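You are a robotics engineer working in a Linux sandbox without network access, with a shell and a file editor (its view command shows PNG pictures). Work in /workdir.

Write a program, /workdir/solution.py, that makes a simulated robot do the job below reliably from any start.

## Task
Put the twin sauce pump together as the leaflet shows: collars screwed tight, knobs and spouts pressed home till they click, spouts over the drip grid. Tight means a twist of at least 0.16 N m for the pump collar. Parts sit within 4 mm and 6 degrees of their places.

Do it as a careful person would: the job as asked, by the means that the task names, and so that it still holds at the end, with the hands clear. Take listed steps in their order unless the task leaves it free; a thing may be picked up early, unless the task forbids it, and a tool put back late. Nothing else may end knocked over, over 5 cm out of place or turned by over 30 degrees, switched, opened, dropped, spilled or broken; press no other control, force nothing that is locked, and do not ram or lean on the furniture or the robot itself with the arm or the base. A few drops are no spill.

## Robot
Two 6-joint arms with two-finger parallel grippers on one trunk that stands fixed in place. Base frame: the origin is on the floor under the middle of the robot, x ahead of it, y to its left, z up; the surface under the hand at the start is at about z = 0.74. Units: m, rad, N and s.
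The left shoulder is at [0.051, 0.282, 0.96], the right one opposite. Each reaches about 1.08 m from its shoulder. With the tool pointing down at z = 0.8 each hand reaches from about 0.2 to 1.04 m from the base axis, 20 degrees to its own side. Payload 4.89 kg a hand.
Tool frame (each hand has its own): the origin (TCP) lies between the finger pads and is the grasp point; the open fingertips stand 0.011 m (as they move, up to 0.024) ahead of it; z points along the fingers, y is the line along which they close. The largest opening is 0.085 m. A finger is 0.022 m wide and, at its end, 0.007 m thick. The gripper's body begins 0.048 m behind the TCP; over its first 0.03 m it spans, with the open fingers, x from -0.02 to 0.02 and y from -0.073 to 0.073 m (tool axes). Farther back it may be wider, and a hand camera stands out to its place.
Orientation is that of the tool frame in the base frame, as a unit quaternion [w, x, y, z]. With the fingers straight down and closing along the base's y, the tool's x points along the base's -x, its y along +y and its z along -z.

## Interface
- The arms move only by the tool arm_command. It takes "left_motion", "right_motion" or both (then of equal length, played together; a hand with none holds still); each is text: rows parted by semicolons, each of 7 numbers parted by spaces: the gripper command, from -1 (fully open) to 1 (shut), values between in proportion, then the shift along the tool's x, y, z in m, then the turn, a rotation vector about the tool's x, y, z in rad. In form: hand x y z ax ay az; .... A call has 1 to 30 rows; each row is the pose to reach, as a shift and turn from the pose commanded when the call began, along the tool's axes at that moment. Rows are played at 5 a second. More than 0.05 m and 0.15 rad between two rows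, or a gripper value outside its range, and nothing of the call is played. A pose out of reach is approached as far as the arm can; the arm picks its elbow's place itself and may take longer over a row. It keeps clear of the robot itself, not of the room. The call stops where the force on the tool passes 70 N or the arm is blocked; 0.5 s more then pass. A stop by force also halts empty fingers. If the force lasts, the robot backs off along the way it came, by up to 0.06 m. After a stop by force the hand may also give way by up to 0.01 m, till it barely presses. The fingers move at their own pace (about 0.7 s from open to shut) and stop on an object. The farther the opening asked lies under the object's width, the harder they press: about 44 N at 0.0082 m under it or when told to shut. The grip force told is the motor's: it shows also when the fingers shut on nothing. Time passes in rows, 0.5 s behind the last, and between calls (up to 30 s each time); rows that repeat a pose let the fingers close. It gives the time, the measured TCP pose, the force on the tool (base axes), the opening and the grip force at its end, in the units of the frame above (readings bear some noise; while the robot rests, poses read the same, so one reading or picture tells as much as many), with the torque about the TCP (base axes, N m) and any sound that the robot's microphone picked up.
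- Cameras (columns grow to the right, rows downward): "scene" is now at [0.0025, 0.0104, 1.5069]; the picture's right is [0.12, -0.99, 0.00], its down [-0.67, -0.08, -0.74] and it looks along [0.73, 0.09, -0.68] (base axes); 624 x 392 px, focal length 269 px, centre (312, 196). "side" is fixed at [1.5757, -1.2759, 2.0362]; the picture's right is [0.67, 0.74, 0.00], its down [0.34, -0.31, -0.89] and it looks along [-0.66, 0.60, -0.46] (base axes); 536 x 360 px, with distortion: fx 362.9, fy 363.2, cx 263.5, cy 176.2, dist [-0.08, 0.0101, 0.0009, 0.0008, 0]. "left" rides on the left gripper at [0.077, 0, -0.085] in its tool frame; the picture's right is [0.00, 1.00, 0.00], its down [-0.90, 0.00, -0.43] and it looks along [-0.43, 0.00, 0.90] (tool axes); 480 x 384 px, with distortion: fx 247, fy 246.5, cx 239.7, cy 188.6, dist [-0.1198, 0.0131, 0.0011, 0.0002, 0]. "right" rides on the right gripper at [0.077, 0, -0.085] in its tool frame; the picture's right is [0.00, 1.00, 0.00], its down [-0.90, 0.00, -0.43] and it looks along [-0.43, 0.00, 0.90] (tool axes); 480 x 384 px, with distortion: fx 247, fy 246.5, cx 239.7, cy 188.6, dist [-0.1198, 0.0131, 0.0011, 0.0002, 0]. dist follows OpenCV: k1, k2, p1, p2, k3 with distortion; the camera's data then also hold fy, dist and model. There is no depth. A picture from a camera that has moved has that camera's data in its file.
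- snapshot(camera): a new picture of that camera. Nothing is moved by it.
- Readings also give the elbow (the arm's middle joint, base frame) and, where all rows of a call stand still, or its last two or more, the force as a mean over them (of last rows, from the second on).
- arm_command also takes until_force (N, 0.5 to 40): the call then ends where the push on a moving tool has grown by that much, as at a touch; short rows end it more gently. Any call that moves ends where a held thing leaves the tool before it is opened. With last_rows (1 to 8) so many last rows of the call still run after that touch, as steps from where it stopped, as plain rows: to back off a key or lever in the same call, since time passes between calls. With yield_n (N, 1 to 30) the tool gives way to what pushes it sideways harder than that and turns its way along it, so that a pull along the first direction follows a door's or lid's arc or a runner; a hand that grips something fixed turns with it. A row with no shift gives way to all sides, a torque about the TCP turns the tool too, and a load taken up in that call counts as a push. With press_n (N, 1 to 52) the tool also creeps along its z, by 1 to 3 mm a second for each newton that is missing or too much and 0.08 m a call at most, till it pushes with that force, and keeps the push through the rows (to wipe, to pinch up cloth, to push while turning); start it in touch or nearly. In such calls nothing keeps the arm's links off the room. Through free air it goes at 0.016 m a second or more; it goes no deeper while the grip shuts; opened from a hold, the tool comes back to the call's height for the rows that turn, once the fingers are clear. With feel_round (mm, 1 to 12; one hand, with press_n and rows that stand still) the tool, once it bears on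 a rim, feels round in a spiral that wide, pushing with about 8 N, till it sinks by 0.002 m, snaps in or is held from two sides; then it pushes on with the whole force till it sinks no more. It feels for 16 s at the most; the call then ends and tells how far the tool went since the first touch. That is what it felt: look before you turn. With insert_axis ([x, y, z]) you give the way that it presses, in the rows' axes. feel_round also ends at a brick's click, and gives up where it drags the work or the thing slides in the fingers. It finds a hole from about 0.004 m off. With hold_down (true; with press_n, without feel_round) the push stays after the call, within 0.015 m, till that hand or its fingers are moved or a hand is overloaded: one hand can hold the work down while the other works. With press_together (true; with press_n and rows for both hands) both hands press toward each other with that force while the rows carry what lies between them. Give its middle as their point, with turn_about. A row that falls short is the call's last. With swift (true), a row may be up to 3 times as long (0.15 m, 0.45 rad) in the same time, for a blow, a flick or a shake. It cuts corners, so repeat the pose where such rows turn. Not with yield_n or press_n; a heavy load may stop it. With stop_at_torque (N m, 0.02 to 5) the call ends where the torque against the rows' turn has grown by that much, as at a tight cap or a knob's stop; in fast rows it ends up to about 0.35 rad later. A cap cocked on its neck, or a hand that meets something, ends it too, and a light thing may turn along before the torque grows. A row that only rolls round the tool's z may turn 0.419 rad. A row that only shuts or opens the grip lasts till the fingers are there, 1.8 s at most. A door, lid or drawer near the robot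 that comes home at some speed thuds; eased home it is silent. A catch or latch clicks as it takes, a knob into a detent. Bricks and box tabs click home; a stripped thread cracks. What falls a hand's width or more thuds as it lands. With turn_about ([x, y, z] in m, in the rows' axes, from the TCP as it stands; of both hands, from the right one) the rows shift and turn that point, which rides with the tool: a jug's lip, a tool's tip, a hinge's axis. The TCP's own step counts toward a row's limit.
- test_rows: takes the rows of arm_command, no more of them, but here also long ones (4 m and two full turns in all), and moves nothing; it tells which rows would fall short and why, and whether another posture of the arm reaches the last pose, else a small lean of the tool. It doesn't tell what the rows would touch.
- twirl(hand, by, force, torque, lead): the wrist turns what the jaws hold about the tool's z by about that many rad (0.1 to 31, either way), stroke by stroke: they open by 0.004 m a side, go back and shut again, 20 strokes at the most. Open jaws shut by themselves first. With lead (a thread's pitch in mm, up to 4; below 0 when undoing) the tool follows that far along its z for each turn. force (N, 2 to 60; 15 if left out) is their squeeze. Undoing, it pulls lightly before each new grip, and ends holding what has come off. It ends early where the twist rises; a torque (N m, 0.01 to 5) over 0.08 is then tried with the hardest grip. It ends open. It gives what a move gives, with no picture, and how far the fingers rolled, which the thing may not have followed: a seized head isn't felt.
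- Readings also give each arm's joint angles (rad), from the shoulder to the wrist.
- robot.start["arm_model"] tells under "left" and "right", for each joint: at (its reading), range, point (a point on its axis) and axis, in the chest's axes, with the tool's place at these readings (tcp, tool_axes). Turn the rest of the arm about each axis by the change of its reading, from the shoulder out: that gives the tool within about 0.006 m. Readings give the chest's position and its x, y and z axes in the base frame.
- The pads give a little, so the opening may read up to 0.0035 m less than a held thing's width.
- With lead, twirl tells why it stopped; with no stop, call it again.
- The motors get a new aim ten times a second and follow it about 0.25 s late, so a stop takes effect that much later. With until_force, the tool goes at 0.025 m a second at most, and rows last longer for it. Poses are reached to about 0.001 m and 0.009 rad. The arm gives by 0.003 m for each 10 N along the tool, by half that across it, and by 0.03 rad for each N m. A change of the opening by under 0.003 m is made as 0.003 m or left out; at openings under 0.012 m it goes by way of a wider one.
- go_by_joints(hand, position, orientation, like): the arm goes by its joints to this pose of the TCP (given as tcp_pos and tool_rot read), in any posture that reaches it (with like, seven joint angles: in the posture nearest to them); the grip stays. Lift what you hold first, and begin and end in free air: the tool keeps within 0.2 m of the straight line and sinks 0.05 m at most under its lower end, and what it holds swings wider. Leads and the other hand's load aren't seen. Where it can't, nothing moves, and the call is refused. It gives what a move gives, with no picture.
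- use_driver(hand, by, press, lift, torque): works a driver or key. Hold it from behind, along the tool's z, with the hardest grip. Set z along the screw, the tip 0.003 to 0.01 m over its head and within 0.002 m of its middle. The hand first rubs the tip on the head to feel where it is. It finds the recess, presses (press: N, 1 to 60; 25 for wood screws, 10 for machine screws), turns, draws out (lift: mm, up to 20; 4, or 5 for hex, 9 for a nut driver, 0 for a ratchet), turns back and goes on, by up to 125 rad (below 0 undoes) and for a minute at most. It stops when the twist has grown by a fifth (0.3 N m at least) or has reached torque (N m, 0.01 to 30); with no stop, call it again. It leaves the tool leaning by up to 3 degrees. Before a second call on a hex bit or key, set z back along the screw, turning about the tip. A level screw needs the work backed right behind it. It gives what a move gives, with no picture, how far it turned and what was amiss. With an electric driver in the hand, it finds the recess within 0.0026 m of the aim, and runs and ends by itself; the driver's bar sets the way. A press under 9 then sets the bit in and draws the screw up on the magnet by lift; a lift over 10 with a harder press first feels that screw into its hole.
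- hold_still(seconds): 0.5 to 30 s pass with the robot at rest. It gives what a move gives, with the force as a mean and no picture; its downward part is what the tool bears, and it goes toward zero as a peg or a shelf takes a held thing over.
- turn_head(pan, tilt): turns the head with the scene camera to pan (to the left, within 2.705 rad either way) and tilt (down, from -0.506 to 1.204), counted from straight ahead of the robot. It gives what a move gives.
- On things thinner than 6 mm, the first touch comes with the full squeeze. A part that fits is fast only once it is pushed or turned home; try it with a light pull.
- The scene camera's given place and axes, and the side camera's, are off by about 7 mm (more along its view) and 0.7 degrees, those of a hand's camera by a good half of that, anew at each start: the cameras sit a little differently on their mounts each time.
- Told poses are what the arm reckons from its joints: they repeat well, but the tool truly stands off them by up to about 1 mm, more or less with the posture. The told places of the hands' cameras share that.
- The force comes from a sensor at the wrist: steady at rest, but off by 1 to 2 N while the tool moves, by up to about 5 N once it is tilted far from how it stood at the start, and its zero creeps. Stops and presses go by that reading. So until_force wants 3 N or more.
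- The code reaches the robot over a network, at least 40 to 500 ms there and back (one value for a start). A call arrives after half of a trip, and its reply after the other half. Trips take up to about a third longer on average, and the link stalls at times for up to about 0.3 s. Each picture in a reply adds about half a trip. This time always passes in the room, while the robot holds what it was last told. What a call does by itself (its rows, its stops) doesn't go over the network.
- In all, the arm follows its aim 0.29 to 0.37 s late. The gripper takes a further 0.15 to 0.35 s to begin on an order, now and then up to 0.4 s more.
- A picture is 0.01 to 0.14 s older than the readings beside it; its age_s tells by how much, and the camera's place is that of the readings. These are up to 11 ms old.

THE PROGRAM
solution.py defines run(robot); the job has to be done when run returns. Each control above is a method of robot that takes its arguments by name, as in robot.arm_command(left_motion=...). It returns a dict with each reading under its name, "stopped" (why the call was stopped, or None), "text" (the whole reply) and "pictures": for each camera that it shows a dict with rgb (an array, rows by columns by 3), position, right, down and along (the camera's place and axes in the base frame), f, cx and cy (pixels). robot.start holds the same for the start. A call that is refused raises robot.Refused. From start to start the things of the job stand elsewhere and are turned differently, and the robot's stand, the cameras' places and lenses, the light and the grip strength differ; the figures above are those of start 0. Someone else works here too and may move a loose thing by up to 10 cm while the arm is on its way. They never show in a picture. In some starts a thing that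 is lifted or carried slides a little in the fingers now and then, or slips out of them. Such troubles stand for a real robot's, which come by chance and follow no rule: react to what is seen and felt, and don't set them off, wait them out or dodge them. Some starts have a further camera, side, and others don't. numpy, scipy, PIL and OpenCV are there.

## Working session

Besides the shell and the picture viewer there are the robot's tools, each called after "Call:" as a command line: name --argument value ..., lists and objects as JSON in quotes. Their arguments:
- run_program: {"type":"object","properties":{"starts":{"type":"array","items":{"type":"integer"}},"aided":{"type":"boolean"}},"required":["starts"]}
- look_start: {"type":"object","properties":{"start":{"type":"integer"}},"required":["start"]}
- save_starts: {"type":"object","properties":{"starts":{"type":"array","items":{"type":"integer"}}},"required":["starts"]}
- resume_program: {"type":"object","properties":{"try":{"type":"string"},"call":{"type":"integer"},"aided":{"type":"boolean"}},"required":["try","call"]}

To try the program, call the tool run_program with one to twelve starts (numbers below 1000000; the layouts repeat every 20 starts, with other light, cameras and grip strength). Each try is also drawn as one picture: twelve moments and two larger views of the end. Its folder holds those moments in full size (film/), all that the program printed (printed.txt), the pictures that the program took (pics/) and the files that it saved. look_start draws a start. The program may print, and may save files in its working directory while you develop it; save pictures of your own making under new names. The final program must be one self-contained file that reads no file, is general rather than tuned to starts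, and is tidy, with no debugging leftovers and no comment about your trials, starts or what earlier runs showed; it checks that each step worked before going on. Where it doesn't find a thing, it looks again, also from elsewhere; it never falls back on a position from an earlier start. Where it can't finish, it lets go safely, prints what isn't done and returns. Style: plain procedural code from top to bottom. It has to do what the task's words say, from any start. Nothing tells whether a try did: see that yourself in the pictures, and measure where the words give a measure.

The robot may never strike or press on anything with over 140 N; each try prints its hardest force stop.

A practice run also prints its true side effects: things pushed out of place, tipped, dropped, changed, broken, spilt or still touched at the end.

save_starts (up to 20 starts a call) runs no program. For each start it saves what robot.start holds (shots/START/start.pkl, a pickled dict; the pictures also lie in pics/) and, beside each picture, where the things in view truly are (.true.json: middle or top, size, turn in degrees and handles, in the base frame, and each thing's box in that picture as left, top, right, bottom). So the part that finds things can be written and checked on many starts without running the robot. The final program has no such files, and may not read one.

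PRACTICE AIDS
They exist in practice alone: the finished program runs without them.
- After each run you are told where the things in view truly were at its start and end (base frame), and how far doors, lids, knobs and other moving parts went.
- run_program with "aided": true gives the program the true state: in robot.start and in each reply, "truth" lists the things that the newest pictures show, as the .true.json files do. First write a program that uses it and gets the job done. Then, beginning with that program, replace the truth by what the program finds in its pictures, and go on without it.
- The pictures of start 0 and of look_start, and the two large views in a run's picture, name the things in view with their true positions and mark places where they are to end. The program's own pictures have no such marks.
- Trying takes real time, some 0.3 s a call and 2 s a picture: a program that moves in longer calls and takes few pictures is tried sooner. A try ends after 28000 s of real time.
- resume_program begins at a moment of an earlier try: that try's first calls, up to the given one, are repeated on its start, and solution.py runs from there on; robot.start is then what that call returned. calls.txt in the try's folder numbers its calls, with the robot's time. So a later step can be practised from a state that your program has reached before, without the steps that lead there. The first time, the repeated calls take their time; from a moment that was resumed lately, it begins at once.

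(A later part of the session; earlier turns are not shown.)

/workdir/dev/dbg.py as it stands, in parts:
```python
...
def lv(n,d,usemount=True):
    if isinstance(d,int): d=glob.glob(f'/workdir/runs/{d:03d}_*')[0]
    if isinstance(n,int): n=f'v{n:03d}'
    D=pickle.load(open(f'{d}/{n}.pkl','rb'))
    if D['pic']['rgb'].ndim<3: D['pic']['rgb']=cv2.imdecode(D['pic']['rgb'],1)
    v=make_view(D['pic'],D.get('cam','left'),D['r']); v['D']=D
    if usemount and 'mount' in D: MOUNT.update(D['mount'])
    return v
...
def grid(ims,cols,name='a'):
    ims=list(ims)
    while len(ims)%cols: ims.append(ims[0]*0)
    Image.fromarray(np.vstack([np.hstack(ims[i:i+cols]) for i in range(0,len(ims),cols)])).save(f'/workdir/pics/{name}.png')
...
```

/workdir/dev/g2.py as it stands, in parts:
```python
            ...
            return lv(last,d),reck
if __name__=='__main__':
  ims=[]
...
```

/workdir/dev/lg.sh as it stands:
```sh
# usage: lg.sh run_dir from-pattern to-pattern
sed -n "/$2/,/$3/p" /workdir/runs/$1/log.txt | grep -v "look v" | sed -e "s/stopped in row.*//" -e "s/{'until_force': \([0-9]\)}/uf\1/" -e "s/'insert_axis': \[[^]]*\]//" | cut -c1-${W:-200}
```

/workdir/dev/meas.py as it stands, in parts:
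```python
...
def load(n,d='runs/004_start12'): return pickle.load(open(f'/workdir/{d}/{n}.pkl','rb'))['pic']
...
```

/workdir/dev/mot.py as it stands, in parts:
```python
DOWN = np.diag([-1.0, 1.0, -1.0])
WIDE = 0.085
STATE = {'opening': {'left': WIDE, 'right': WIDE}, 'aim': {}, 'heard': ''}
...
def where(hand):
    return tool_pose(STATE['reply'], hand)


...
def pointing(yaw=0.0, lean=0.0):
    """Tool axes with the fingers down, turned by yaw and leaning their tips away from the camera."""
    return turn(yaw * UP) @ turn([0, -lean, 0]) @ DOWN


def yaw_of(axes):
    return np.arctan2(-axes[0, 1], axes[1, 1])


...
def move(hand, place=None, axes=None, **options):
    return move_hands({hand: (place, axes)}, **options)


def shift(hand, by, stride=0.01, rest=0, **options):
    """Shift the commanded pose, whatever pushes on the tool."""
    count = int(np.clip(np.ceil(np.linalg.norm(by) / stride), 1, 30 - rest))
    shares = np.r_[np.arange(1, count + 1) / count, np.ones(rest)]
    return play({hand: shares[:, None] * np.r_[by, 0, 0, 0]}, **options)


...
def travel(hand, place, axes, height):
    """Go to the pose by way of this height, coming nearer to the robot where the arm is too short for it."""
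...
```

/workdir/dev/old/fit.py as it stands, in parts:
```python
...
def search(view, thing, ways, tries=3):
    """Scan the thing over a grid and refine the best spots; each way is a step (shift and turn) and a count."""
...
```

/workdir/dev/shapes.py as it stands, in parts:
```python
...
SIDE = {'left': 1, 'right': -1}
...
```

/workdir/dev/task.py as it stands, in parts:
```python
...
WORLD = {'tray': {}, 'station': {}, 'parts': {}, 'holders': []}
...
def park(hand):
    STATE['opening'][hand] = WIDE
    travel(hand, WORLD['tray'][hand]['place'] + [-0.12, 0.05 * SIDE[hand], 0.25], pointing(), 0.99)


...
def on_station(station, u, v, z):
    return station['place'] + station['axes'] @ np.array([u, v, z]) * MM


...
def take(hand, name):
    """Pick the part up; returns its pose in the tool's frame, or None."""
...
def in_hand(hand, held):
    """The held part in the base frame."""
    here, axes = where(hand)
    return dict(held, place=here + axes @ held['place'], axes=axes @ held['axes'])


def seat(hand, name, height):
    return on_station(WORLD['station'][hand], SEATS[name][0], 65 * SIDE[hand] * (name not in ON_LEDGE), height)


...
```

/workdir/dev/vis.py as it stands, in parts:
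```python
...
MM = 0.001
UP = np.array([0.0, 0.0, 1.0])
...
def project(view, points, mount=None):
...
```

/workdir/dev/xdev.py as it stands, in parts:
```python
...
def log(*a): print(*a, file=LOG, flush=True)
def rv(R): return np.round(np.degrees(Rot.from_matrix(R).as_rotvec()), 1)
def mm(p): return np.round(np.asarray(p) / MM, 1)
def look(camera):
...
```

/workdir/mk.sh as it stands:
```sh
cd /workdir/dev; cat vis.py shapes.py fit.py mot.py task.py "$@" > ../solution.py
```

Call:
run_program --starts '[0,7,22,13,17]' --aided true

```text
start 0: the program ran to its end; ended at 890 s after 576 calls; force stops 0; side effects: pump spout on the floor; pump spout on the floor; picture: runs/021_start0/film.png
truly, at the start (base frame, m): sauce pump station middle [0.957, 0.061, 0.815], turned -90.0 degrees; pump cylinder middle [0.91, 0.44, 0.788], turned -90.0 degrees; valve ball middle [0.75, 0.355, 0.753], turned -90.0 degrees; pump spring middle [0.83, 0.44, 0.766], turned -90.0 degrees; pump plunger middle [0.91, 0.355, 0.791], turned -90.0 degrees; portion ring middle [0.75, 0.44, 0.751], turned -90.0 degrees; ketchup sign middle [0.75, 0.27, 0.765], turned -90.0 degrees; pump cylinder middle [0.91, -0.17, 0.788], turned -90.0 degrees; valve ball middle [0.75, -0.255, 0.753], turned -90.0 degrees; pump spring middle [0.83, -0.17, 0.766], turned -90.0 degrees; pump plunger middle [0.91, -0.255, 0.791], turned -90.0 degrees; portion ring middle [0.75, -0.17, 0.751], turned -90.0 degrees; mustard sign middle [0.75, -0.34, 0.765], turned -90.0 degrees; drip pan middle [0.685, 0.355, 0.754], turned -90.0 degrees; drip grid middle [0.685, -0.255, 0.76], turned -90.0 degrees; pump collar middle [0.83, 0.355, 0.752], turned -90.0 degrees
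truly, at the end (base frame, m): sauce pump station middle [0.743, 0.059, 0.815], turned -91.0 degrees; pump cylinder middle [0.846, 0.408, 0.764], turned -79.0 degrees; valve ball middle [0.844, 0.332, 0.769], turned -144.0 degrees; pump spring middle [0.83, 0.44, 0.766], turned -90.0 degrees; pump plunger middle [0.763, 0.147, 0.765], turned -132.0 degrees; portion ring middle [0.794, 0.436, 0.751], turned -74.0 degrees; ketchup sign middle [0.782, 0.268, 0.765], turned -92.0 degrees; pump cylinder middle [0.787, 0.037, 0.904], turned 146.0 degrees; valve ball middle [0.692, -0.109, 0.749], turned 129.0 degrees; pump spring middle [0.811, -0.036, 0.894], turned -41.0 degrees; pump plunger middle [0.815, -0.318, 0.755], turned 68.0 degrees; portion ring middle [0.85, -0.299, 0.751], turned -58.0 degrees; mustard sign middle [0.752, -0.341, 0.765], turned -90.0 degrees; drip pan middle [0.685, 0.355, 0.754], turned -90.0 degrees; drip grid middle [0.657, -0.214, 0.765], turned -95.0 degrees; pump collar middle [0.83, 0.355, 0.752], turned -90.0 degrees

start 7: the program ran to its end; ended at 935 s after 581 calls; force stops 0; side effects: pump spout on the floor; picture: runs/021_start7/film.png
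truly, at the start (base frame, m): sauce pump station middle [0.934, 0.061, 0.815], turned -85.0 degrees; pump cylinder middle [0.913, 0.442, 0.788], turned -92.0 degrees; valve ball middle [0.751, 0.363, 0.753], turned -92.0 degrees; pump spring middle [0.833, 0.445, 0.766], turned -92.0 degrees; pump plunger middle [0.91, 0.358, 0.791], turned -92.0 degrees; portion ring middle [0.753, 0.448, 0.751], turned -92.0 degrees; ketchup sign middle [0.748, 0.278, 0.765], turned -92.0 degrees; pump cylinder middle [0.91, -0.172, 0.788], turned -89.0 degrees; valve ball middle [0.751, -0.259, 0.753], turned -89.0 degrees; pump spring middle [0.83, -0.173, 0.766], turned -89.0 degrees; pump plunger middle [0.911, -0.257, 0.791], turned -89.0 degrees; portion ring middle [0.75, -0.174, 0.751], turned -89.0 degrees; mustard sign middle [0.752, -0.344, 0.765], turned -89.0 degrees; drip pan middle [0.686, 0.365, 0.754], turned -92.0 degrees; drip grid middle [0.686, -0.26, 0.76], turned -89.0 degrees; pump collar middle [0.831, 0.36, 0.752], turned -92.0 degrees
truly, at the end (base frame, m): sauce pump station middle [0.739, 0.053, 0.815], turned -89.0 degrees; pump cylinder middle [0.712, 0.24, 0.77], turned -21.0 degrees; valve ball middle [0.788, 0.151, 0.884], turned 95.0 degrees; pump spring middle [0.79, 0.118, 0.776], turned -116.0 degrees; pump plunger middle [0.91, 0.357, 0.791], turned -97.0 degrees; portion ring middle [0.763, 0.241, 0.756], turned -16.0 degrees; ketchup sign middle [1.028, 0.149, 0.742], turned 65.0 degrees; pump cylinder middle [0.91, -0.172, 0.788], turned -89.0 degrees; valve ball middle [0.751, -0.259, 0.753], turned -88.0 degrees; pump spring middle [0.822, -0.173, 0.766], turned -88.0 degrees; pump plunger middle [0.762, -0.301, 0.755], turned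 111.0 degrees; portion ring middle [0.75, -0.174, 0.751], turned -89.0 degrees; mustard sign middle [0.836, -0.021, 0.904], turned -89.0 degrees; drip pan middle [0.675, 0.366, 0.754], turned -90.0 degrees; drip grid middle [0.675, -0.13, 0.769], turned -88.0 degrees; pump collar middle [0.827, 0.413, 0.752], turned -91.0 degrees

start 22: the program ran to its end; ended at 963 s after 561 calls; force stops 0; side effects: pump cylinder on the floor; pump spout on the floor; picture: runs/021_start22/film.png
truly, at the start (base frame, m): sauce pump station middle [0.888, 0.058, 0.815], turned -95.0 degrees; pump cylinder middle [0.899, 0.448, 0.788], turned -87.0 degrees; valve ball middle [0.744, 0.354, 0.753], turned -87.0 degrees; pump spring middle [0.819, 0.443, 0.766], turned -87.0 degrees; pump plunger middle [0.904, 0.363, 0.791], turned -87.0 degrees; portion ring middle [0.739, 0.439, 0.751], turned -87.0 degrees; ketchup sign middle [0.748, 0.269, 0.765], turned -87.0 degrees; pump cylinder middle [0.905, -0.171, 0.788], turned -87.0 degrees; valve ball middle [0.749, -0.263, 0.753], turned -87.0 degrees; pump spring middle [0.825, -0.175, 0.766], turned -87.0 degrees; pump plunger middle [0.909, -0.256, 0.791], turned -87.0 degrees; portion ring middle [0.745, -0.179, 0.751], turned -87.0 degrees; mustard sign middle [0.753, -0.348, 0.765], turned -87.0 degrees; drip pan middle [0.679, 0.351, 0.754], turned -87.0 degrees; drip grid middle [0.684, -0.266, 0.76], turned -87.0 degrees; pump collar middle [0.824, 0.358, 0.752], turned -87.0 degrees
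truly, at the end (base frame, m): sauce pump station middle [0.74, 0.047, 0.815], turned -90.0 degrees; pump cylinder middle [0.773, 0.836, 0.02], turned -31.0 degrees; valve ball middle [0.791, 0.451, 0.753], turned -83.0 degrees; pump plunger middle [0.903, 0.363, 0.791], turned -81.0 degrees; portion ring middle [0.792, 0.106, 0.806], turned -81.0 degrees; ketchup sign middle [0.836, 0.111, 0.896], turned -91.0 degrees; pump cylinder middle [0.903, -0.172, 0.788], turned -86.0 degrees; valve ball middle [0.786, -0.226, 0.753], turned -87.0 degrees; pump spring middle [0.858, -0.172, 0.758], turned -55.0 degrees; pump plunger middle [0.713, -0.216, 0.755], turned 107.0 degrees; portion ring middle [0.744, -0.175, 0.751], turned -85.0 degrees; mustard sign middle [0.799, -0.131, 0.753], turned 14.0 degrees; drip pan middle [0.675, 0.381, 0.754], turned -87.0 degrees; drip grid middle [0.672, 0.037, 0.774], turned -91.0 degrees; pump collar middle [0.793, 0.355, 0.752], turned -86.0 degrees; red pump knob middle [0.804, 0.271, 0.756], turned -84.0 degrees

start 13: the program ran to its end; ended at 959 s after 590 calls; force stops 0; side effects: pump spout on the floor; picture: runs/021_start13/film.png
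truly, at the start (base frame, m): sauce pump station middle [1.0, 0.056, 0.815], turned -80.0 degrees; pump cylinder middle [0.91, 0.44, 0.788], turned -90.0 degrees; valve ball middle [0.75, 0.355, 0.753], turned -90.0 degrees; pump spring middle [0.83, 0.44, 0.766], turned -90.0 degrees; pump plunger middle [0.91, 0.355, 0.791], turned -90.0 degrees; portion ring middle [0.75, 0.44, 0.751], turned -90.0 degrees; ketchup sign middle [0.75, 0.27, 0.765], turned -90.0 degrees; pump cylinder middle [0.916, -0.182, 0.788], turned -91.0 degrees; valve ball middle [0.755, -0.265, 0.753], turned -91.0 degrees; pump spring middle [0.836, -0.181, 0.766], turned -91.0 degrees; pump plunger middle [0.915, -0.267, 0.791], turned -91.0 degrees; portion ring middle [0.756, -0.18, 0.751], turned -91.0 degrees; mustard sign middle [0.754, -0.35, 0.765], turned -91.0 degrees; drip pan middle [0.685, 0.355, 0.754], turned -90.0 degrees; drip grid middle [0.69, -0.264, 0.76], turned -91.0 degrees; pump collar middle [0.83, 0.355, 0.752], turned -90.0 degrees
truly, at the end (base frame, m): sauce pump station middle [0.741, 0.045, 0.815], turned -89.0 degrees; pump cylinder middle [0.855, 0.474, 0.767], turned -110.0 degrees; valve ball middle [0.75, 0.354, 0.753], turned -89.0 degrees; pump spring middle [0.818, 0.413, 0.766], turned -90.0 degrees; pump plunger middle [0.79, 0.11, 0.801], turned -89.0 degrees; ketchup sign middle [0.75, 0.27, 0.765], turned -91.0 degrees; pump cylinder middle [0.898, -0.103, 0.766], turned 21.0 degrees; valve ball middle [0.795, -0.093, 0.749], turned -77.0 degrees; pump spring middle [0.794, -0.018, 0.776], turned -91.0 degrees; pump plunger middle [0.686, -0.292, 0.763], turned 73.0 degrees; portion ring middle [0.798, -0.054, 0.887], turned -177.0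 degrees; mustard sign middle [0.838, -0.019, 0.905], turned -89.0 degrees; drip pan middle [0.669, 0.341, 0.754], turned -90.0 degrees; drip grid middle [0.69, -0.264, 0.76], turned -91.0 degrees; pump collar middle [0.83, 0.354, 0.752], turned -90.0 degrees; red pump knob middle [0.738, 0.016, 0.887], turned 79.0 degrees
SLIP call 43 [array([805.1, 119.6, 901.4]), array([807. , -24.4, 904.1])] stopped in row 18 (right hand)

start 17: the program ran to its end; ended at 958 s after 555 calls; force stops 0; side effects: none; picture: runs/021_start17/film.png
truly, at the start (base frame, m): sauce pump station middle [0.951, 0.051, 0.815], turned -77.0 degrees; pump cylinder middle [0.91, 0.44, 0.788], turned -90.0 degrees; valve ball middle [0.75, 0.355, 0.753], turned -90.0 degrees; pump spring middle [0.83, 0.44, 0.766], turned -90.0 degrees; pump plunger middle [0.91, 0.355, 0.791], turned -90.0 degrees; portion ring middle [0.75, 0.44, 0.751], turned -90.0 degrees; ketchup sign middle [0.75, 0.27, 0.765], turned -90.0 degrees; pump cylinder middle [0.902, -0.171, 0.788], turned -87.0 degrees; valve ball middle [0.747, -0.265, 0.753], turned -87.0 degrees; pump spring middle [0.822, -0.175, 0.766], turned -87.0 degrees; pump plunger middle [0.907, -0.256, 0.791], turned -87.0 degrees; portion ring middle [0.742, -0.18, 0.751], turned -87.0 degrees; mustard sign middle [0.752, -0.35, 0.765], turned -87.0 degrees; drip pan middle [0.685, 0.355, 0.754], turned -90.0 degrees; drip grid middle [0.682, -0.269, 0.76], turned -87.0 degrees; pump collar middle [0.83, 0.355, 0.752], turned -90.0 degrees
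truly, at the end (base frame, m): 
SLIP call 546 [array([ 915.6, -341. ,  876.2])] stopped in row 7 (right hand):
```

```bash
cd /workdir/dev; cat > g5.py <<'E'
import re,glob,sys,numpy as np
R={}
for d in sorted(sum([glob.glob('/workdir/runs/'+a+'*') for a in sys.argv[1:]],[])):
    for l in open(d+'/log.txt'):
        if l.startswith('STEP'): cur=l.split()[2]
        f=lambda s:np.array(s.replace(',',' ').split(),float)
        a=re.findall(r'\[([^\]]*)\]',l)
        if l.startswith('  LIES'):
            c=f(a[0])*1000; z=f(a[1])*1000-740; fr=f(a[2]); tilt=re.search(r'\] \S+ (\d+) \[',l).group(1)
            R.setdefault(cur,[]).append(f'h{fr[2]-740:.0f}:t{tilt}z{z[0]:.0f}d{np.linalg.norm(c[:2]-fr[:2]):.0f}')
        if l.startswith('  LOST'): R.setdefault(cur,[]).append(f'h{f(a[0])[2]-740:.0f}:LOST')
        if l.startswith('  NOT TAKEN'): R.setdefault(cur,[]).append('nt')
for k,v in R.items(): print(k,' '.join(v))
E
python3 g5.py 021; grep -h "LIES\|LOST\|DROPPED\|STEP" ../runs/021_start0/log.txt | tail -6;  W=170 sh lg.sh 021_start13 "goal" "STEP left pan" | cut -c1-170
```

```text
pan h92:t0z4d6 h79:t0z4d93 h82:t0z14d12 nt h79:t0z4d19
grid h99:t5z4d97 h101:t0z4d5 h101:t9z4d96 h100:t2z14d12 h101:t6z4d112
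cylinder h266:t88z-8d71 h266:t26z130d16 h267:t83z-9d65 h267:t96z-4d81 h267:t0z4d72 h271:t0z64d2 h268:t87z-751d388 h240:t0z4d21 h269:t86z-3d147 h156:t0z4d2
ball h205:t148z16d41 h208:t45z-7d130 h177:t17z1d3 h208:t85z-1d63 h210:LOST h208:t104z1d311 h207:t35z-1d109 h208:t49z0d102 h208:t177z135d33 h208:t2z4d2
spring nt h229:t75z131d29 nt h231:t0z14d1 h227:t0z4d86 h227:t46z-4d27 h231:t0z14d1 h229:t90z1d35 h232:t0z14d0 h229:t0z4d29
plunger h275:t96z2d49 h272:t96z-11d81 h276:t0z14d0 h273:t90z8d113 h155:t0z4d0 h156:t0z4d1 h156:t0z4d0 h274:t96z-11d83 h244:t0z4d1 h274:t96z-11d53
collar nt h185:LOST nt h256:LOST nt h258:LOST h257:t0z4d89 h246:LOST nt h187:t0z4d671
ring h258:t180z4d20 h258:t0z4d277 h262:t0z30d1 h260:t90z132d36 h259:LOST h260:LOST h260:t0z59d6 nt h260:t90z1d33 h86:t0z4d1
knob h262:t147z0d198 nt h262:LOST h263:LOST h266:LOST h263:LOST h263:LOST h193:LOST h88:t0z4d1 h264:LOST
sign h215:t1z4d66 h206:t7z4d3 h207:t0z4d1 h220:t72z135d1 h216:LOST h218:LOST h220:t0z135d1 h216:t105z4d117 h220:t90z0d196 h217:t23z135d11
spout h255:LOST h256:LOST h257:LOST h258:LOST h246:LOST h140:LOST h258:LOST h258:LOST h257:LOST h257:LOST
STEP left spout call 536
  DROPPED at [730.7 114.3 995.1]
  LOST from [730.7 114.3 995.1]
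STEP right spout call 556
  DROPPED at [721.7 -16.  996.5]
  LOST from [721.7 -16.  996.5]
goal [739.8  44.8 740. ]
    locate station 0.15 [1001.4   55.9  739.5] [ 0.   0.  10.3] s 0.49 m 0.49 n 715 | true [1.0, 0.056, 0.815] yaw -80.0 tilt 0 z [0.74, 0.891]
    locate station 0.008 [1001.2   56.1  739.2] [ 0.  0. 10.] s 0.56 m 0.56 n 689 | true [1.0, 0.056, 0.815] yaw -80.0 tilt 0 z [0.74, 0.891]
    locate station 0.15 [1000.9   55.5  740.3] [ 0.   0.  10.1] s 0.49 m 0.49 n 705 | true [1.0, 0.056, 0.815] yaw -80.0 tilt 0 z [0.74, 0.891]
    locate station 0.008 [1000.2   55.5  740.6] [ 0.  0. 10.] s 0.61 m 0.61 n 672 | true [1.0, 0.056, 0.815] yaw -80.0 tilt 0 z [0.74, 0.891]
     41 left uf6 [976.1 122.1 902.7] F [0.4, 1.1, 3.1] o 0.0424 g 0.1  
     41 right uf6 [996.9 -18.2 902.7] F [0.6, -1.1, -1.2] o 0.0424 g 0.1  
     43 left {} [805.1 119.6 901.4] F [-0.1, 0.1, 2.4] o 0.0203 g 47.1 
     43 right {} [807.  -24.4 904.1] F [1.0, -1.1, -1.2] o 0.0067 g 0.0 
    locate station 0.15 [840.8  51.9 739.9] [ 0.   0.  14.7] s 0.50 m 0.50 n 721 | true [0.84, 0.053, 0.815] yaw -75.0 tilt 0 z [0.74, 0.891]
    locate station 0.008 [840.4  52.1 739.8] [ 0.   0.  14.5] s 0.58 m 0.58 n 693 | true [0.84, 0.053, 0.815] yaw -75.0 tilt 0 z [0.74, 0.891]
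    locate station 0.15 [840.4  51.8 740.1] [ 0.   0.  14.6] s 0.50 m 0.50 n 705 | true [0.84, 0.053, 0.815] yaw -75.0 tilt 0 z [0.74, 0.891]
    locate station 0.008 [840.   52.  740.8] [ 0.   0.  14.5] s 0.57 m 0.57 n 665 | true [0.84, 0.053, 0.815] yaw -75.0 tilt 0 z [0.74, 0.891]
     64 left uf6 [810.1 115.4 903.4] F [0.2, 0.5, 2.9] o 0.0419 g 0.0  
     64 right uf6 [844.3 -18.  903.7] F [0.8, -1.0, -0.2] o 0.0424 g 0.0  
    locate station 0.15 [742.2  44.9 739.5] [0.  0.  0.9] s 0.49 m 0.49 n 695 | true [0.741, 0.045, 0.815] yaw -89.0 tilt 0 z [0.74, 0.891]
    locate station 0.008 [741.6  45.1 739.9] [0.  0.  0.8] s 0.56 m 0.56 n 673 | true [0.741, 0.045, 0.815] yaw -89.0 tilt 0 z [0.74, 0.891]
    locate station 0.15 [741.6  44.7 740.2] [0. 0. 1.] s 0.51 m 0.51 n 706 | true [0.741, 0.045, 0.815] yaw -89.0 tilt 0 z [0.74, 0.891]
    locate station 0.008 [741.   44.9 740.6] [0.  0.  0.9] s 0.56 m 0.56 n 690 | true [0.741, 0.045, 0.815] yaw -89.0 tilt 0 z [0.74, 0.891]
STEP left pan call 84
```

View /workdir/runs/021_start0/film.png

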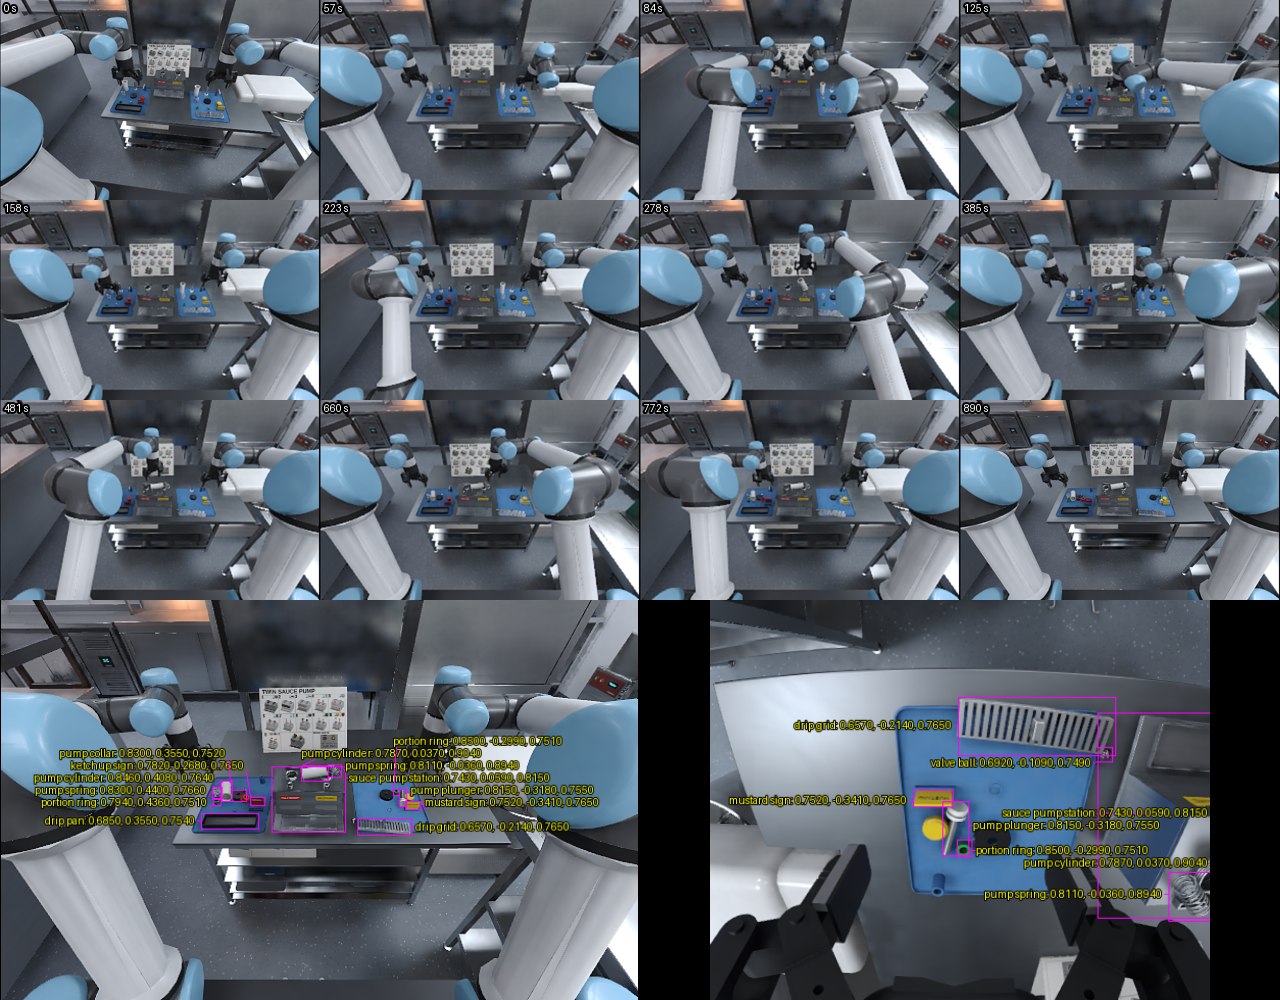

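```bash
cd /workdir/dev; W=200 sh lg.sh 021_start17 "STEP right spout" "END"; grep -h -A7 "STEP .* spout" ../runs/020_start2[0178]/log.txt | grep "locate spout\|take" | cut -c1-150; python3 - <<'E'
import json,glob
for f in glob.glob('/workdir/runs/020_start2*/v1[0-9][0-9].pkl')[:60]:
    import pickle
    T=pickle.load(open(f,'rb'))['truth'] or []
    for t in T:
        if any(k in t['name'] for k in('spout','knob','tray','leaf')): print(t['name'],t['size'],t['tilt'],t['foot_top_z'],t['centre']); 
    if any('spout' in t['name'] for t in T): break
E
```

```text
STEP right spout call 538
    locate spout 0.008 [ 921.1 -340.8  743.9] [0.  0.  3.4] s 0.36 m 0.36 n 89 
     544 right uf5 [ 915.2 -341.2  825.2] F [-0.9, 0.6, -0.3] o 0.03 g 0.1  
     546 right {} [ 915.6 -341.   876.2] F [-1.1, 0.7, -0.3] o 0.0 g 33.3 
  take (array([-5.9,  0. , 81.5]), array(0.), array(33.3), array([0. , 0. , 3.4]))
  LOST from [ 915.6 -341.   879.6]
END 555 957.7
    locate spout 0.008 [919.  269.4 744. ] [ 0.  0. -0.] s 0.29 m 0.29 n 90 | true [0.89, 0.27, 0.785] yaw -90.0 tilt 1 z [0.743, 0.827]
  take (array([-3. ,  0.1, 81.2]), array(0.012), array(37.8), array([ 0., -0., -0.]))
    locate spout 0.008 [ 918.6 -339.5  743.9] [0.  0.  0.1] s 0.44 m 0.44 n 90 | true [0.701, 0.115, 0.916] yaw -91.0 tilt 0 z [0.875, 0.957]
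  take (array([-5. ,  0.3, 82.4]), array(0.012), array(37.8), array([-0. , -0. ,  0.1]))
    locate spout 0.008 [918.6 267.4 744. ] [ 0.   0.  -1.7] s 0.28 m 0.28 n 89 | true [0.89, 0.27, 0.785] yaw -90.0 tilt 1 z [0.743, 0.827]
  take (array([-6.9, -0. , 81.7]), array(0.0121), array(47.5), array([ 0. ,  0. , -1.7]))
    locate spout 0.008 [ 918.  -343.8  743.9] [ 0.  0. -1.] s 0.36 m 0.36 n 89 | true [0.703, 0.114, 0.916] yaw -94.0 tilt 0 z [0.875, 0.957]
  take (array([-4.5,  0.1, 81.8]), array(0.0121), array(46.7), array([-0.,  0., -1.]))
    locate spout 0.008 [916.9 271.1 744. ] [ 0.  0. -3.] s 0.37 m 0.37 n 90 | true [0.887, 0.273, 0.785] yaw -92.0 tilt 1 z [0.743, 0.827]
  take (array([-6.3, -0.4, 81.1]), array(0.012), array(37.8), array([-0.,  0., -3.]))
    locate spout 0.008 [916.9 270.3 743.9] [0.  0.  0.4] s 0.34 m 0.34 n 90 | true [0.887, 0.27, 0.785] yaw -90.0 tilt 1 z [0.743, 0.827]
  take (array([-4.6, -0.5, 82.1]), array(0.0119), array(44.7), array([ 0. , -0. ,  0.4]))
    locate spout 0.008 [ 919.  -340.2  743.8] [ 0.   0.  -0.1] s 0.45 m 0.45 n 91 | true [0.696, 0.114, 0.916] yaw -85.0 tilt 0 z [0.875, 0.957]
  take (array([-4.7,  0.2, 81.7]), array(0.0119), array(44.7), array([ 0. ,  0. , -0.1]))
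red pump knob [0.038, 0.038, 0.024] 0 [0.938, 0.962] [1.002, 0.113, 0.95]
pump spout [0.012, 0.076, 0.082] 0 [0.875, 0.957] [0.914, 0.113, 0.916]
```

```bash
cd /workdir/dev; sed -n 543,548p ../runs/021_start17/calls.txt; cat > xe1.py <<'E'

def run(robot):
    STATE.update(robot=robot, reply=robot.start)
    STATE['opening']['right'] = 0.0
    r = STATE['reply']
    def pr(): r = STATE['reply']; print(mm(r['right_tcp_pos']), r['right_force'], r['right_wrist_torque'], r['right_opening'], r['right_finger_force'], (r['stopped'] or '')[:60])
    pr(); look('right')
    for k in range(12):
        shift('right', 0.006 * UP); pr()
        if k % 3 == 2: look('right')
E
cd ..; sh mk.sh xdev.py xe1.py
```

```text
543 936.7 s arm_command
544 939.9 s arm_command
545 941.7 s arm_command
546 943.5 s arm_command
547 945.1 s arm_command
548 947.2 s arm_command
```

Call:
resume_program --try "021_start17" --call 545 --aided true

```text
start 17: the program ran to its end; ended at 956 s after 17 calls; force stops 0; side effects: none; picture: runs/022_start17/film.png
truly, at the start (base frame, m): sauce pump station middle [0.951, 0.051, 0.815], turned -77.0 degrees; pump cylinder middle [0.91, 0.44, 0.788], turned -90.0 degrees; valve ball middle [0.75, 0.355, 0.753], turned -90.0 degrees; pump spring middle [0.83, 0.44, 0.766], turned -90.0 degrees; pump plunger middle [0.91, 0.355, 0.791], turned -90.0 degrees; portion ring middle [0.75, 0.44, 0.751], turned -90.0 degrees; ketchup sign middle [0.75, 0.27, 0.765], turned -90.0 degrees; pump cylinder middle [0.902, -0.171, 0.788], turned -87.0 degrees; valve ball middle [0.747, -0.265, 0.753], turned -87.0 degrees; pump spring middle [0.822, -0.175, 0.766], turned -87.0 degrees; pump plunger middle [0.907, -0.256, 0.791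], turned -87.0 degrees; portion ring middle [0.742, -0.18, 0.751], turned -87.0 degrees; mustard sign middle [0.752, -0.35, 0.765], turned -87.0 degrees; drip pan middle [0.685, 0.355, 0.754], turned -90.0 degrees; drip grid middle [0.682, -0.269, 0.76], turned -87.0 degrees; pump collar middle [0.83, 0.355, 0.752], turned -90.0 degrees
truly, at the end (base frame, m): 
[ 915.3 -341.2  825.5] [-0.9, 0.6, 0.0] [-0.1, -0.13, 0.01] 0.012 43.0 
[ 915.1 -341.3  830.9] [-0.8, 0.4, -0.9] [-0.04, -0.08, -0.01] 0.012 42.7 
[ 915.2 -341.2  836.8] [-0.6, 0.2, -1.1] [-0.03, -0.07, 0.0] 0.012 43.0 
[ 915.3 -341.1  843.9] [-1.0, 0.1, 2.3] [-0.05, -0.01, 0.0] 0.0105 20.8 
SLIP call 6 [array([ 915.4, -341.1,  849.1])] stopped in row 1 (right hand):
[ 915.4 -341.1  849.1] [-1.2, 0.4, -0.7] [-0.08, -0.15, -0.01] 0.0 33.1 stopped in row 1 (right hand): the held thing left the tool;
[ 915.3 -341.1  855.5] [-1.1, 0.3, -0.5] [-0.06, -0.14, -0.01] 0.0 32.9 
[ 915.3 -341.   861.2] [-0.8, 0.4, -0.6] [-0.05, -0.1, -0.01] 0.0 33.9 
[ 915.4 -341.1  867.3] [-0.9, 0.3, -0.6] [-0.05, -0.11, 0.02] 0.0 33.3 
[ 915.1 -341.2  873.3] [-0.7, 0.4, -0.7] [-0.07, -0.08, -0.03] 0.0 33.9 
[ 915.  -341.1  879. ] [-0.6, 0.6, -0.5] [-0.09, -0.07, 0.0] 0.0 33.3 
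[ 915.3 -341.   885.1] [-0.7, 0.4, -1.2] [-0.06, -0.08, -0.01] 0.0 33.7 
[ 915.1 -340.9  891.4] [-0.8, 1.1, -0.5] [-0.16, -0.1, -0.01] 0.0 33.1 
[ 915.1 -340.9  897. ] [-0.6, 0.6, -0.9] [-0.11, -0.08, -0.01] 0.0 33.7
```

```bash
cd /workdir/dev; cat > g6.py <<'E'
exec(open('pf.py').read())
def cases(run='021'):
    out=[]
    for d in sorted(glob.glob(f'/workdir/runs/{run}_*')):
        cur=None
        for l in open(d+'/log.txt'):
            f=lambda s:np.array(s.replace(',',' ').split(),float)
            a=re.findall(r'\[([^\]]*)\]',l)
            if l.startswith('STEP'): cur=dict(d=d,hand=l.split()[1],name=l.split()[2],views=[],drop=False,c=None)
            elif l.startswith('  DROPPED'): cur['drop']=True; cur['at']=f(a[0])*MM; out.append(cur)
            elif 'look v' in l and cur and cur['drop']: cur['views'].append(int(l.split()[1][1:]))
            elif l.startswith('  LIES'): cur['c']=f(a[0]); cur['tilt']=int(re.search(r'\] \S+ (\d+) \[',l).group(1)); cur['yaw']=float(re.search(r'\] (\S+) \d+ \[',l).group(1))
    return out
def crop(v,c,half=0.055,size=260):
    px=project(v,np.array([c]))[0]; h=half*v['focal'][0]/np.linalg.norm(c-v['place']); s=size/2/h
    M=np.array([[-s,0,size/2+s*px[0]],[0,-s,size/2+s*px[1]]])
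    return cv2.warpAffine(v['rgb'],M,(size,size),flags=cv2.INTER_CUBIC)
if __name__=='__main__':
    ims=[]
    for c in cases():
        if c['c'] is not None and c['tilt']>10 and c['name']!='ball' and len(c['views'])>3:
            im=crop(lv(c['views'][3],c['d']),c['c']); cv2.putText(im,f"{c['name']} {c['tilt']}",(3,14),0,0.5,(0,255,0)); ims.append(im)
    print(len(ims)); grid(ims,6)
E
python3 g6.py
```

```text
20
```

View /workdir/pics/a.png

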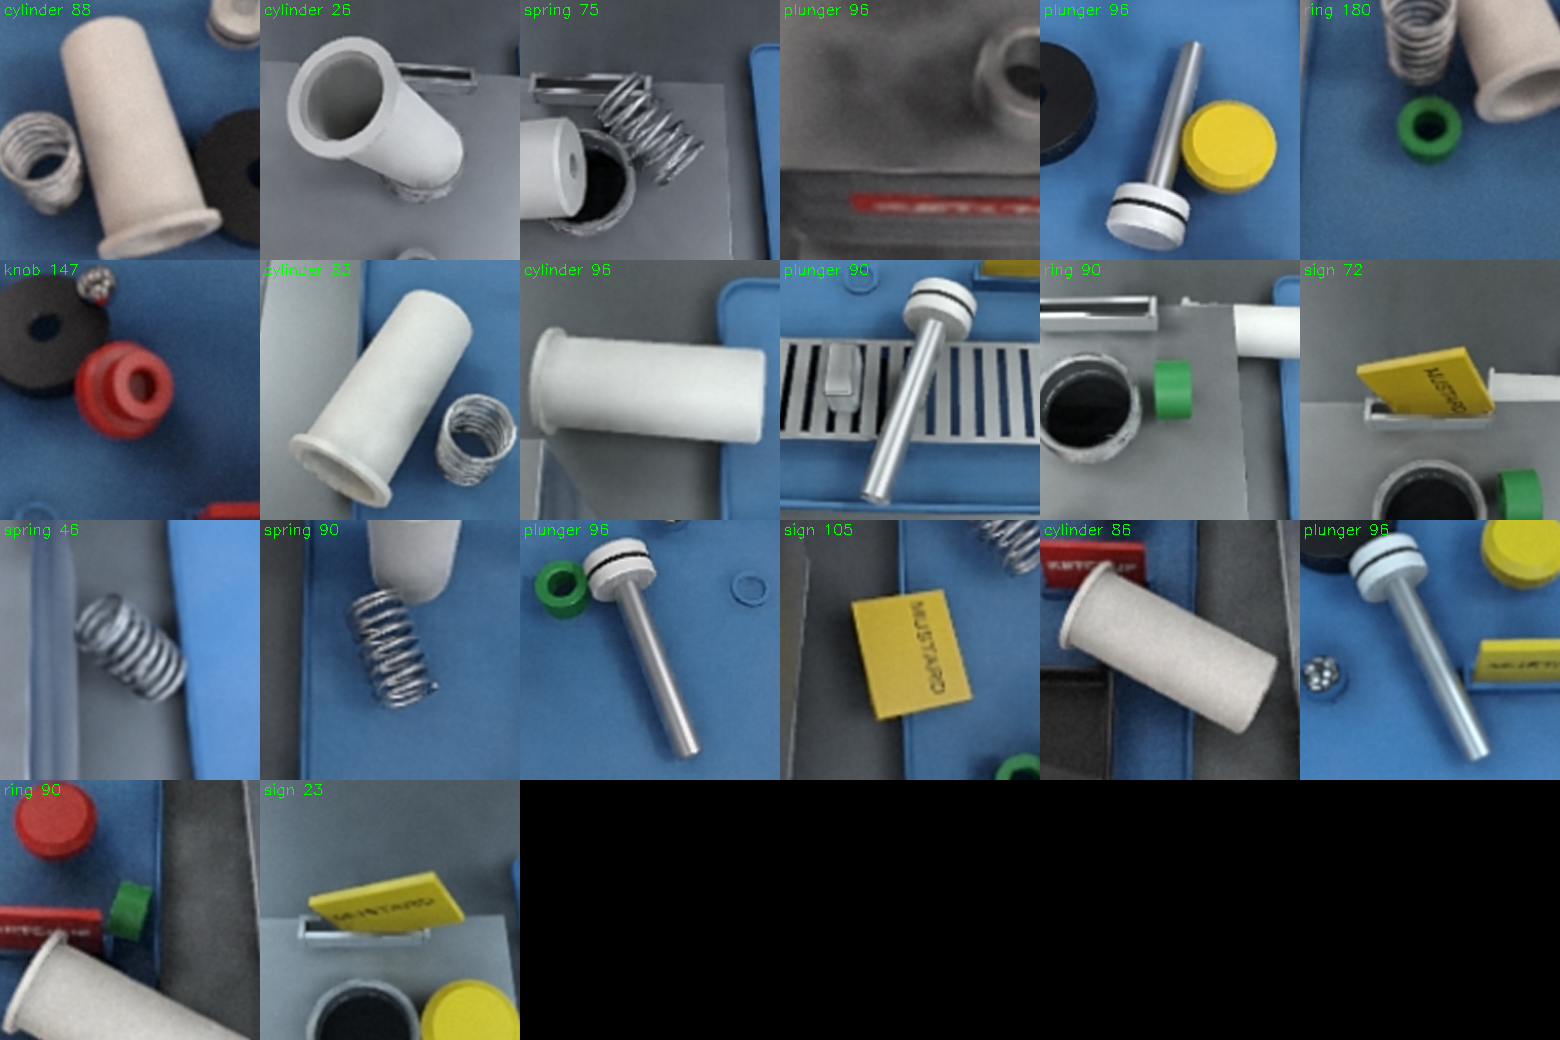

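```bash
cd /workdir/dev
python3 - <<'E'
import pickle
s=pickle.load(open('/workdir/shots/0/start.pkl','rb'))
print(s['arm_model']['left']['range'])
E
cat > xe2.py <<'E'

def bore_view(hand):
    st = WORLD['station'][hand]
    STATE['opening'][hand] = WIDE
    axes = pointing(yaw_of(st['axes']) + 1.0 * SIDE[hand])
    move(hand, seat(hand, 'ball', 185) - 0.077 * axes[:, 0], axes, rest=3)
    log('BORE', hand); look(hand)
_cs = check_seat
def check_seat(hand, name):
    if name in ('cylinder', 'ball', 'spring'): bore_view(hand)
    return _cs(hand, name)
_fp = fit_part
def fit_part(hand, name):
    look('scene')
    if name == 'sign':
        p = WORLD['parts'][hand, name]['place']
        travel(hand, p + [0, 0, 0.14], pointing(1.5 * SIDE[hand]), 0.95)
        move(hand, p + [0, 0, 0.12], pointing(2.7 * SIDE[hand])); log('BACK'); look(hand)
        move(hand, p + [0, 0, 0.14], pointing(1.5 * SIDE[hand])); park(hand)
    _fp(hand, name)
    if (hand, name) in (('right', 'collar'),):
        for h in SIDE:
            st = WORLD['station'][h]
            goal = on_station(st, -5, 0, 175)
            travel(h, goal + [-0.03, 0, 0.07], pointing(), 1.0)
            for lean in (0.8, 1.57, 1.75):
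                r = move(h, goal + [-0.03, 0, 0.07] if lean < 1 else goal, pointing(0, lean)); log('LEVEL', mm(goal), mm(where(h)[0]), rv(where(h)[1] @ DOWN), r[h + '_joint angles'], r[h + '_force'], r['stopped'])
                if lean == 1.57: look(h); look('scene')
            move(h, goal + [-0.03, 0, 0.07], pointing(0, 0.8)); move(h, None, pointing()); park(h)
_cg2 = check_grip
def check_grip(hand, view, held):
    if held['name'] == 'spout':
        other = 'right' if hand == 'left' else 'left'
        st = WORLD['station'][other]; s = SIDE[hand]
        for u, v, z, yaw, lean in ((-40, -55, 250, 1.2, 0.45), (-50, -50, 245, 1.2, 0.65)):
            travel(other, on_station(st, u, v * s, z), pointing(yaw * s, lean), 1.0)
            log('SIDEVIEW', hand, mm(in_hand(hand, held)['place'])); look(other)
        park(other)
    return _cg2(hand, view, held)
E
cd ..; sh mk.sh xdev.py xe2.py
```

```text
[[-2.96706, 2.96706], [-1.65806, 1.95477], [0.0, 0.0], [0.03491, 2.86234], [-1.15192, 4.76475], [-2.96706, 2.96706], [-3.05433, 3.05433]]
```

Call:
run_program --starts '[19,29,31]' --aided true

```text
start 19: the program ran to its end; ended at 1433 s after 705 calls; force stops 0; side effects: none; picture: runs/023_start19/film.png
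truly, at the start (base frame, m): sauce pump station middle [0.974, 0.064, 0.815], turned -93.0 degrees; pump cylinder middle [0.91, 0.44, 0.788], turned -90.0 degrees; valve ball middle [0.75, 0.355, 0.753], turned -90.0 degrees; pump spring middle [0.83, 0.44, 0.766], turned -90.0 degrees; pump plunger middle [0.91, 0.355, 0.791], turned -90.0 degrees; portion ring middle [0.75, 0.44, 0.751], turned -90.0 degrees; ketchup sign middle [0.75, 0.27, 0.765], turned -90.0 degrees; pump cylinder middle [0.91, -0.17, 0.788], turned -90.0 degrees; valve ball middle [0.75, -0.255, 0.753], turned -90.0 degrees; pump spring middle [0.83, -0.17, 0.766], turned -90.0 degrees; pump plunger middle [0.91, -0.255, 0.791], turned -90.0 degrees; portion ring middle [0.75, -0.17, 0.751], turned -90.0 degrees; mustard sign middle [0.75, -0.34, 0.765], turned -90.0 degrees; drip pan middle [0.685, 0.355, 0.754], turned -90.0 degrees; drip grid middle [0.685, -0.255, 0.76], turned -90.0 degrees; pump collar middle [0.83, 0.355, 0.752], turned -90.0 degrees
truly, at the end (base frame, m): sauce pump station middle [0.974, 0.059, 0.815], turned -95.0 degrees; pump cylinder middle [1.028, 0.119, 0.848], turned -95.0 degrees; pump plunger middle [1.029, 0.119, 0.9], turned -95.0 degrees; portion ring middle [1.029, 0.119, 0.903], turned -95.0 degrees; ketchup sign middle [1.075, 0.116, 0.896], turned -95.0 degrees; pump cylinder middle [1.019, -0.01, 0.848], turned -94.0 degrees; pump spring middle [1.018, -0.009, 0.83], turned -95.0 degrees; pump plunger middle [1.019, -0.01, 0.9], turned -95.0 degrees; portion ring middle [1.019, -0.01, 0.903], turned -95.0 degrees; mustard sign middle [1.064, -0.013, 0.896], turned -95.0 degrees; drip pan middle [0.907, 0.064, 0.764], turned -95.0 degrees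; drip grid middle [0.906, 0.065, 0.774], turned -95.0 degrees; pump collar middle [1.029, 0.12, 0.888], turned -88.0 degrees; red pump knob middle [1.029, 0.119, 0.95], turned -95.0 degrees; pump spout middle [0.942, 0.127, 0.916], turned -95.0 degrees; pump collar middle [1.019, -0.01, 0.888], turned -87.0 degrees

start 29: the program ran to its end; ended at 1549 s after 702 calls; force stops 0; side effects: none; picture: runs/023_start29/film.png
truly, at the start (base frame, m): sauce pump station middle [0.905, 0.051, 0.815], turned -89.0 degrees; pump cylinder middle [0.91, 0.44, 0.788], turned -90.0 degrees; valve ball middle [0.75, 0.355, 0.753], turned -90.0 degrees; pump spring middle [0.83, 0.44, 0.766], turned -90.0 degrees; pump plunger middle [0.91, 0.355, 0.791], turned -90.0 degrees; portion ring middle [0.75, 0.44, 0.751], turned -90.0 degrees; ketchup sign middle [0.75, 0.27, 0.765], turned -90.0 degrees; pump cylinder middle [0.91, -0.17, 0.788], turned -90.0 degrees; valve ball middle [0.75, -0.255, 0.753], turned -90.0 degrees; pump spring middle [0.83, -0.17, 0.766], turned -90.0 degrees; pump plunger middle [0.91, -0.255, 0.791], turned -90.0 degrees; portion ring middle [0.75, -0.17, 0.751], turned -90.0 degrees; mustard sign middle [0.75, -0.34, 0.765], turned -90.0 degrees; drip pan middle [0.685, 0.355, 0.754], turned -90.0 degrees; drip grid middle [0.685, -0.255, 0.76], turned -90.0 degrees; pump collar middle [0.83, 0.355, 0.752], turned -90.0 degrees
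truly, at the end (base frame, m): sauce pump station middle [0.899, 0.055, 0.815], turned -89.0 degrees; pump cylinder middle [0.949, 0.121, 0.848], turned -91.0 degrees; pump spring middle [0.949, 0.122, 0.83], turned -78.0 degrees; pump plunger middle [0.949, 0.121, 0.9], turned -89.0 degrees; portion ring middle [0.949, 0.121, 0.903], turned -89.0 degrees; ketchup sign middle [0.994, 0.122, 0.896], turned -89.0 degrees; pump cylinder middle [0.949, -0.01, 0.848], turned -90.0 degrees; pump plunger middle [0.95, -0.009, 0.9], turned -89.0 degrees; portion ring middle [0.95, -0.01, 0.903], turned -89.0 degrees; mustard sign middle [0.997, -0.008, 0.896], turned -89.0 degrees; drip pan middle [0.831, 0.054, 0.764], turned -90.0 degrees; drip grid middle [0.831, 0.054, 0.774], turned -90.0 degrees; pump collar middle [0.948, 0.12, 0.888], turned -153.0 degrees; red pump knob middle [0.949, 0.121, 0.95], turned -89.0 degrees; pump spout middle [0.86, 0.118, 0.916], turned -87.0 degrees; pump collar middle [0.95, -0.01, 0.888], turned -81.0 degrees

start 31: the program ran to its end; ended at 1501 s after 687 calls; force stops 0; side effects: none; picture: runs/023_start31/film.png
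truly, at the start (base frame, m): sauce pump station middle [0.892, 0.059, 0.815], turned -88.0 degrees; pump cylinder middle [0.91, 0.44, 0.788], turned -90.0 degrees; valve ball middle [0.75, 0.355, 0.753], turned -90.0 degrees; pump spring middle [0.83, 0.44, 0.766], turned -90.0 degrees; pump plunger middle [0.91, 0.355, 0.791], turned -90.0 degrees; portion ring middle [0.75, 0.44, 0.751], turned -90.0 degrees; ketchup sign middle [0.75, 0.27, 0.765], turned -90.0 degrees; pump cylinder middle [0.915, -0.17, 0.788], turned -90.0 degrees; valve ball middle [0.755, -0.255, 0.753], turned -90.0 degrees; pump spring middle [0.835, -0.17, 0.766], turned -90.0 degrees; pump plunger middle [0.915, -0.255, 0.791], turned -90.0 degrees; portion ring middle [0.755, -0.17, 0.751], turned -90.0 degrees; mustard sign middle [0.755, -0.34, 0.765], turned -90.0 degrees; drip pan middle [0.685, 0.355, 0.754], turned -90.0 degrees; drip grid middle [0.69, -0.254, 0.76], turned -90.0 degrees; pump collar middle [0.83, 0.355, 0.752], turned -90.0 degrees
truly, at the end (base frame, m): sauce pump station middle [0.889, 0.053, 0.815], turned -91.0 degrees; pump cylinder middle [0.941, 0.117, 0.848], turned -91.0 degrees; pump spring middle [0.94, 0.116, 0.83], turned -92.0 degrees; pump plunger middle [0.94, 0.116, 0.9], turned -91.0 degrees; portion ring middle [0.94, 0.116, 0.903], turned -91.0 degrees; ketchup sign middle [0.986, 0.115, 0.896], turned -91.0 degrees; pump cylinder middle [0.938, -0.013, 0.848], turned -91.0 degrees; pump plunger middle [0.938, -0.013, 0.9], turned -91.0 degrees; portion ring middle [0.938, -0.013, 0.903], turned -91.0 degrees; mustard sign middle [0.984, -0.014, 0.896], turned -91.0 degrees; drip pan middle [0.822, 0.054, 0.764], turned -91.0 degrees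; drip grid middle [0.821, 0.054, 0.774], turned -91.0 degrees; pump collar middle [0.94, 0.117, 0.888], turned -84.0 degrees; red pump knob middle [0.94, 0.116, 0.95], turned -91.0 degrees; pump spout middle [0.852, 0.119, 0.916], turned -92.0 degrees; pump collar middle [0.938, -0.013, 0.888], turned -82.0 degrees
```

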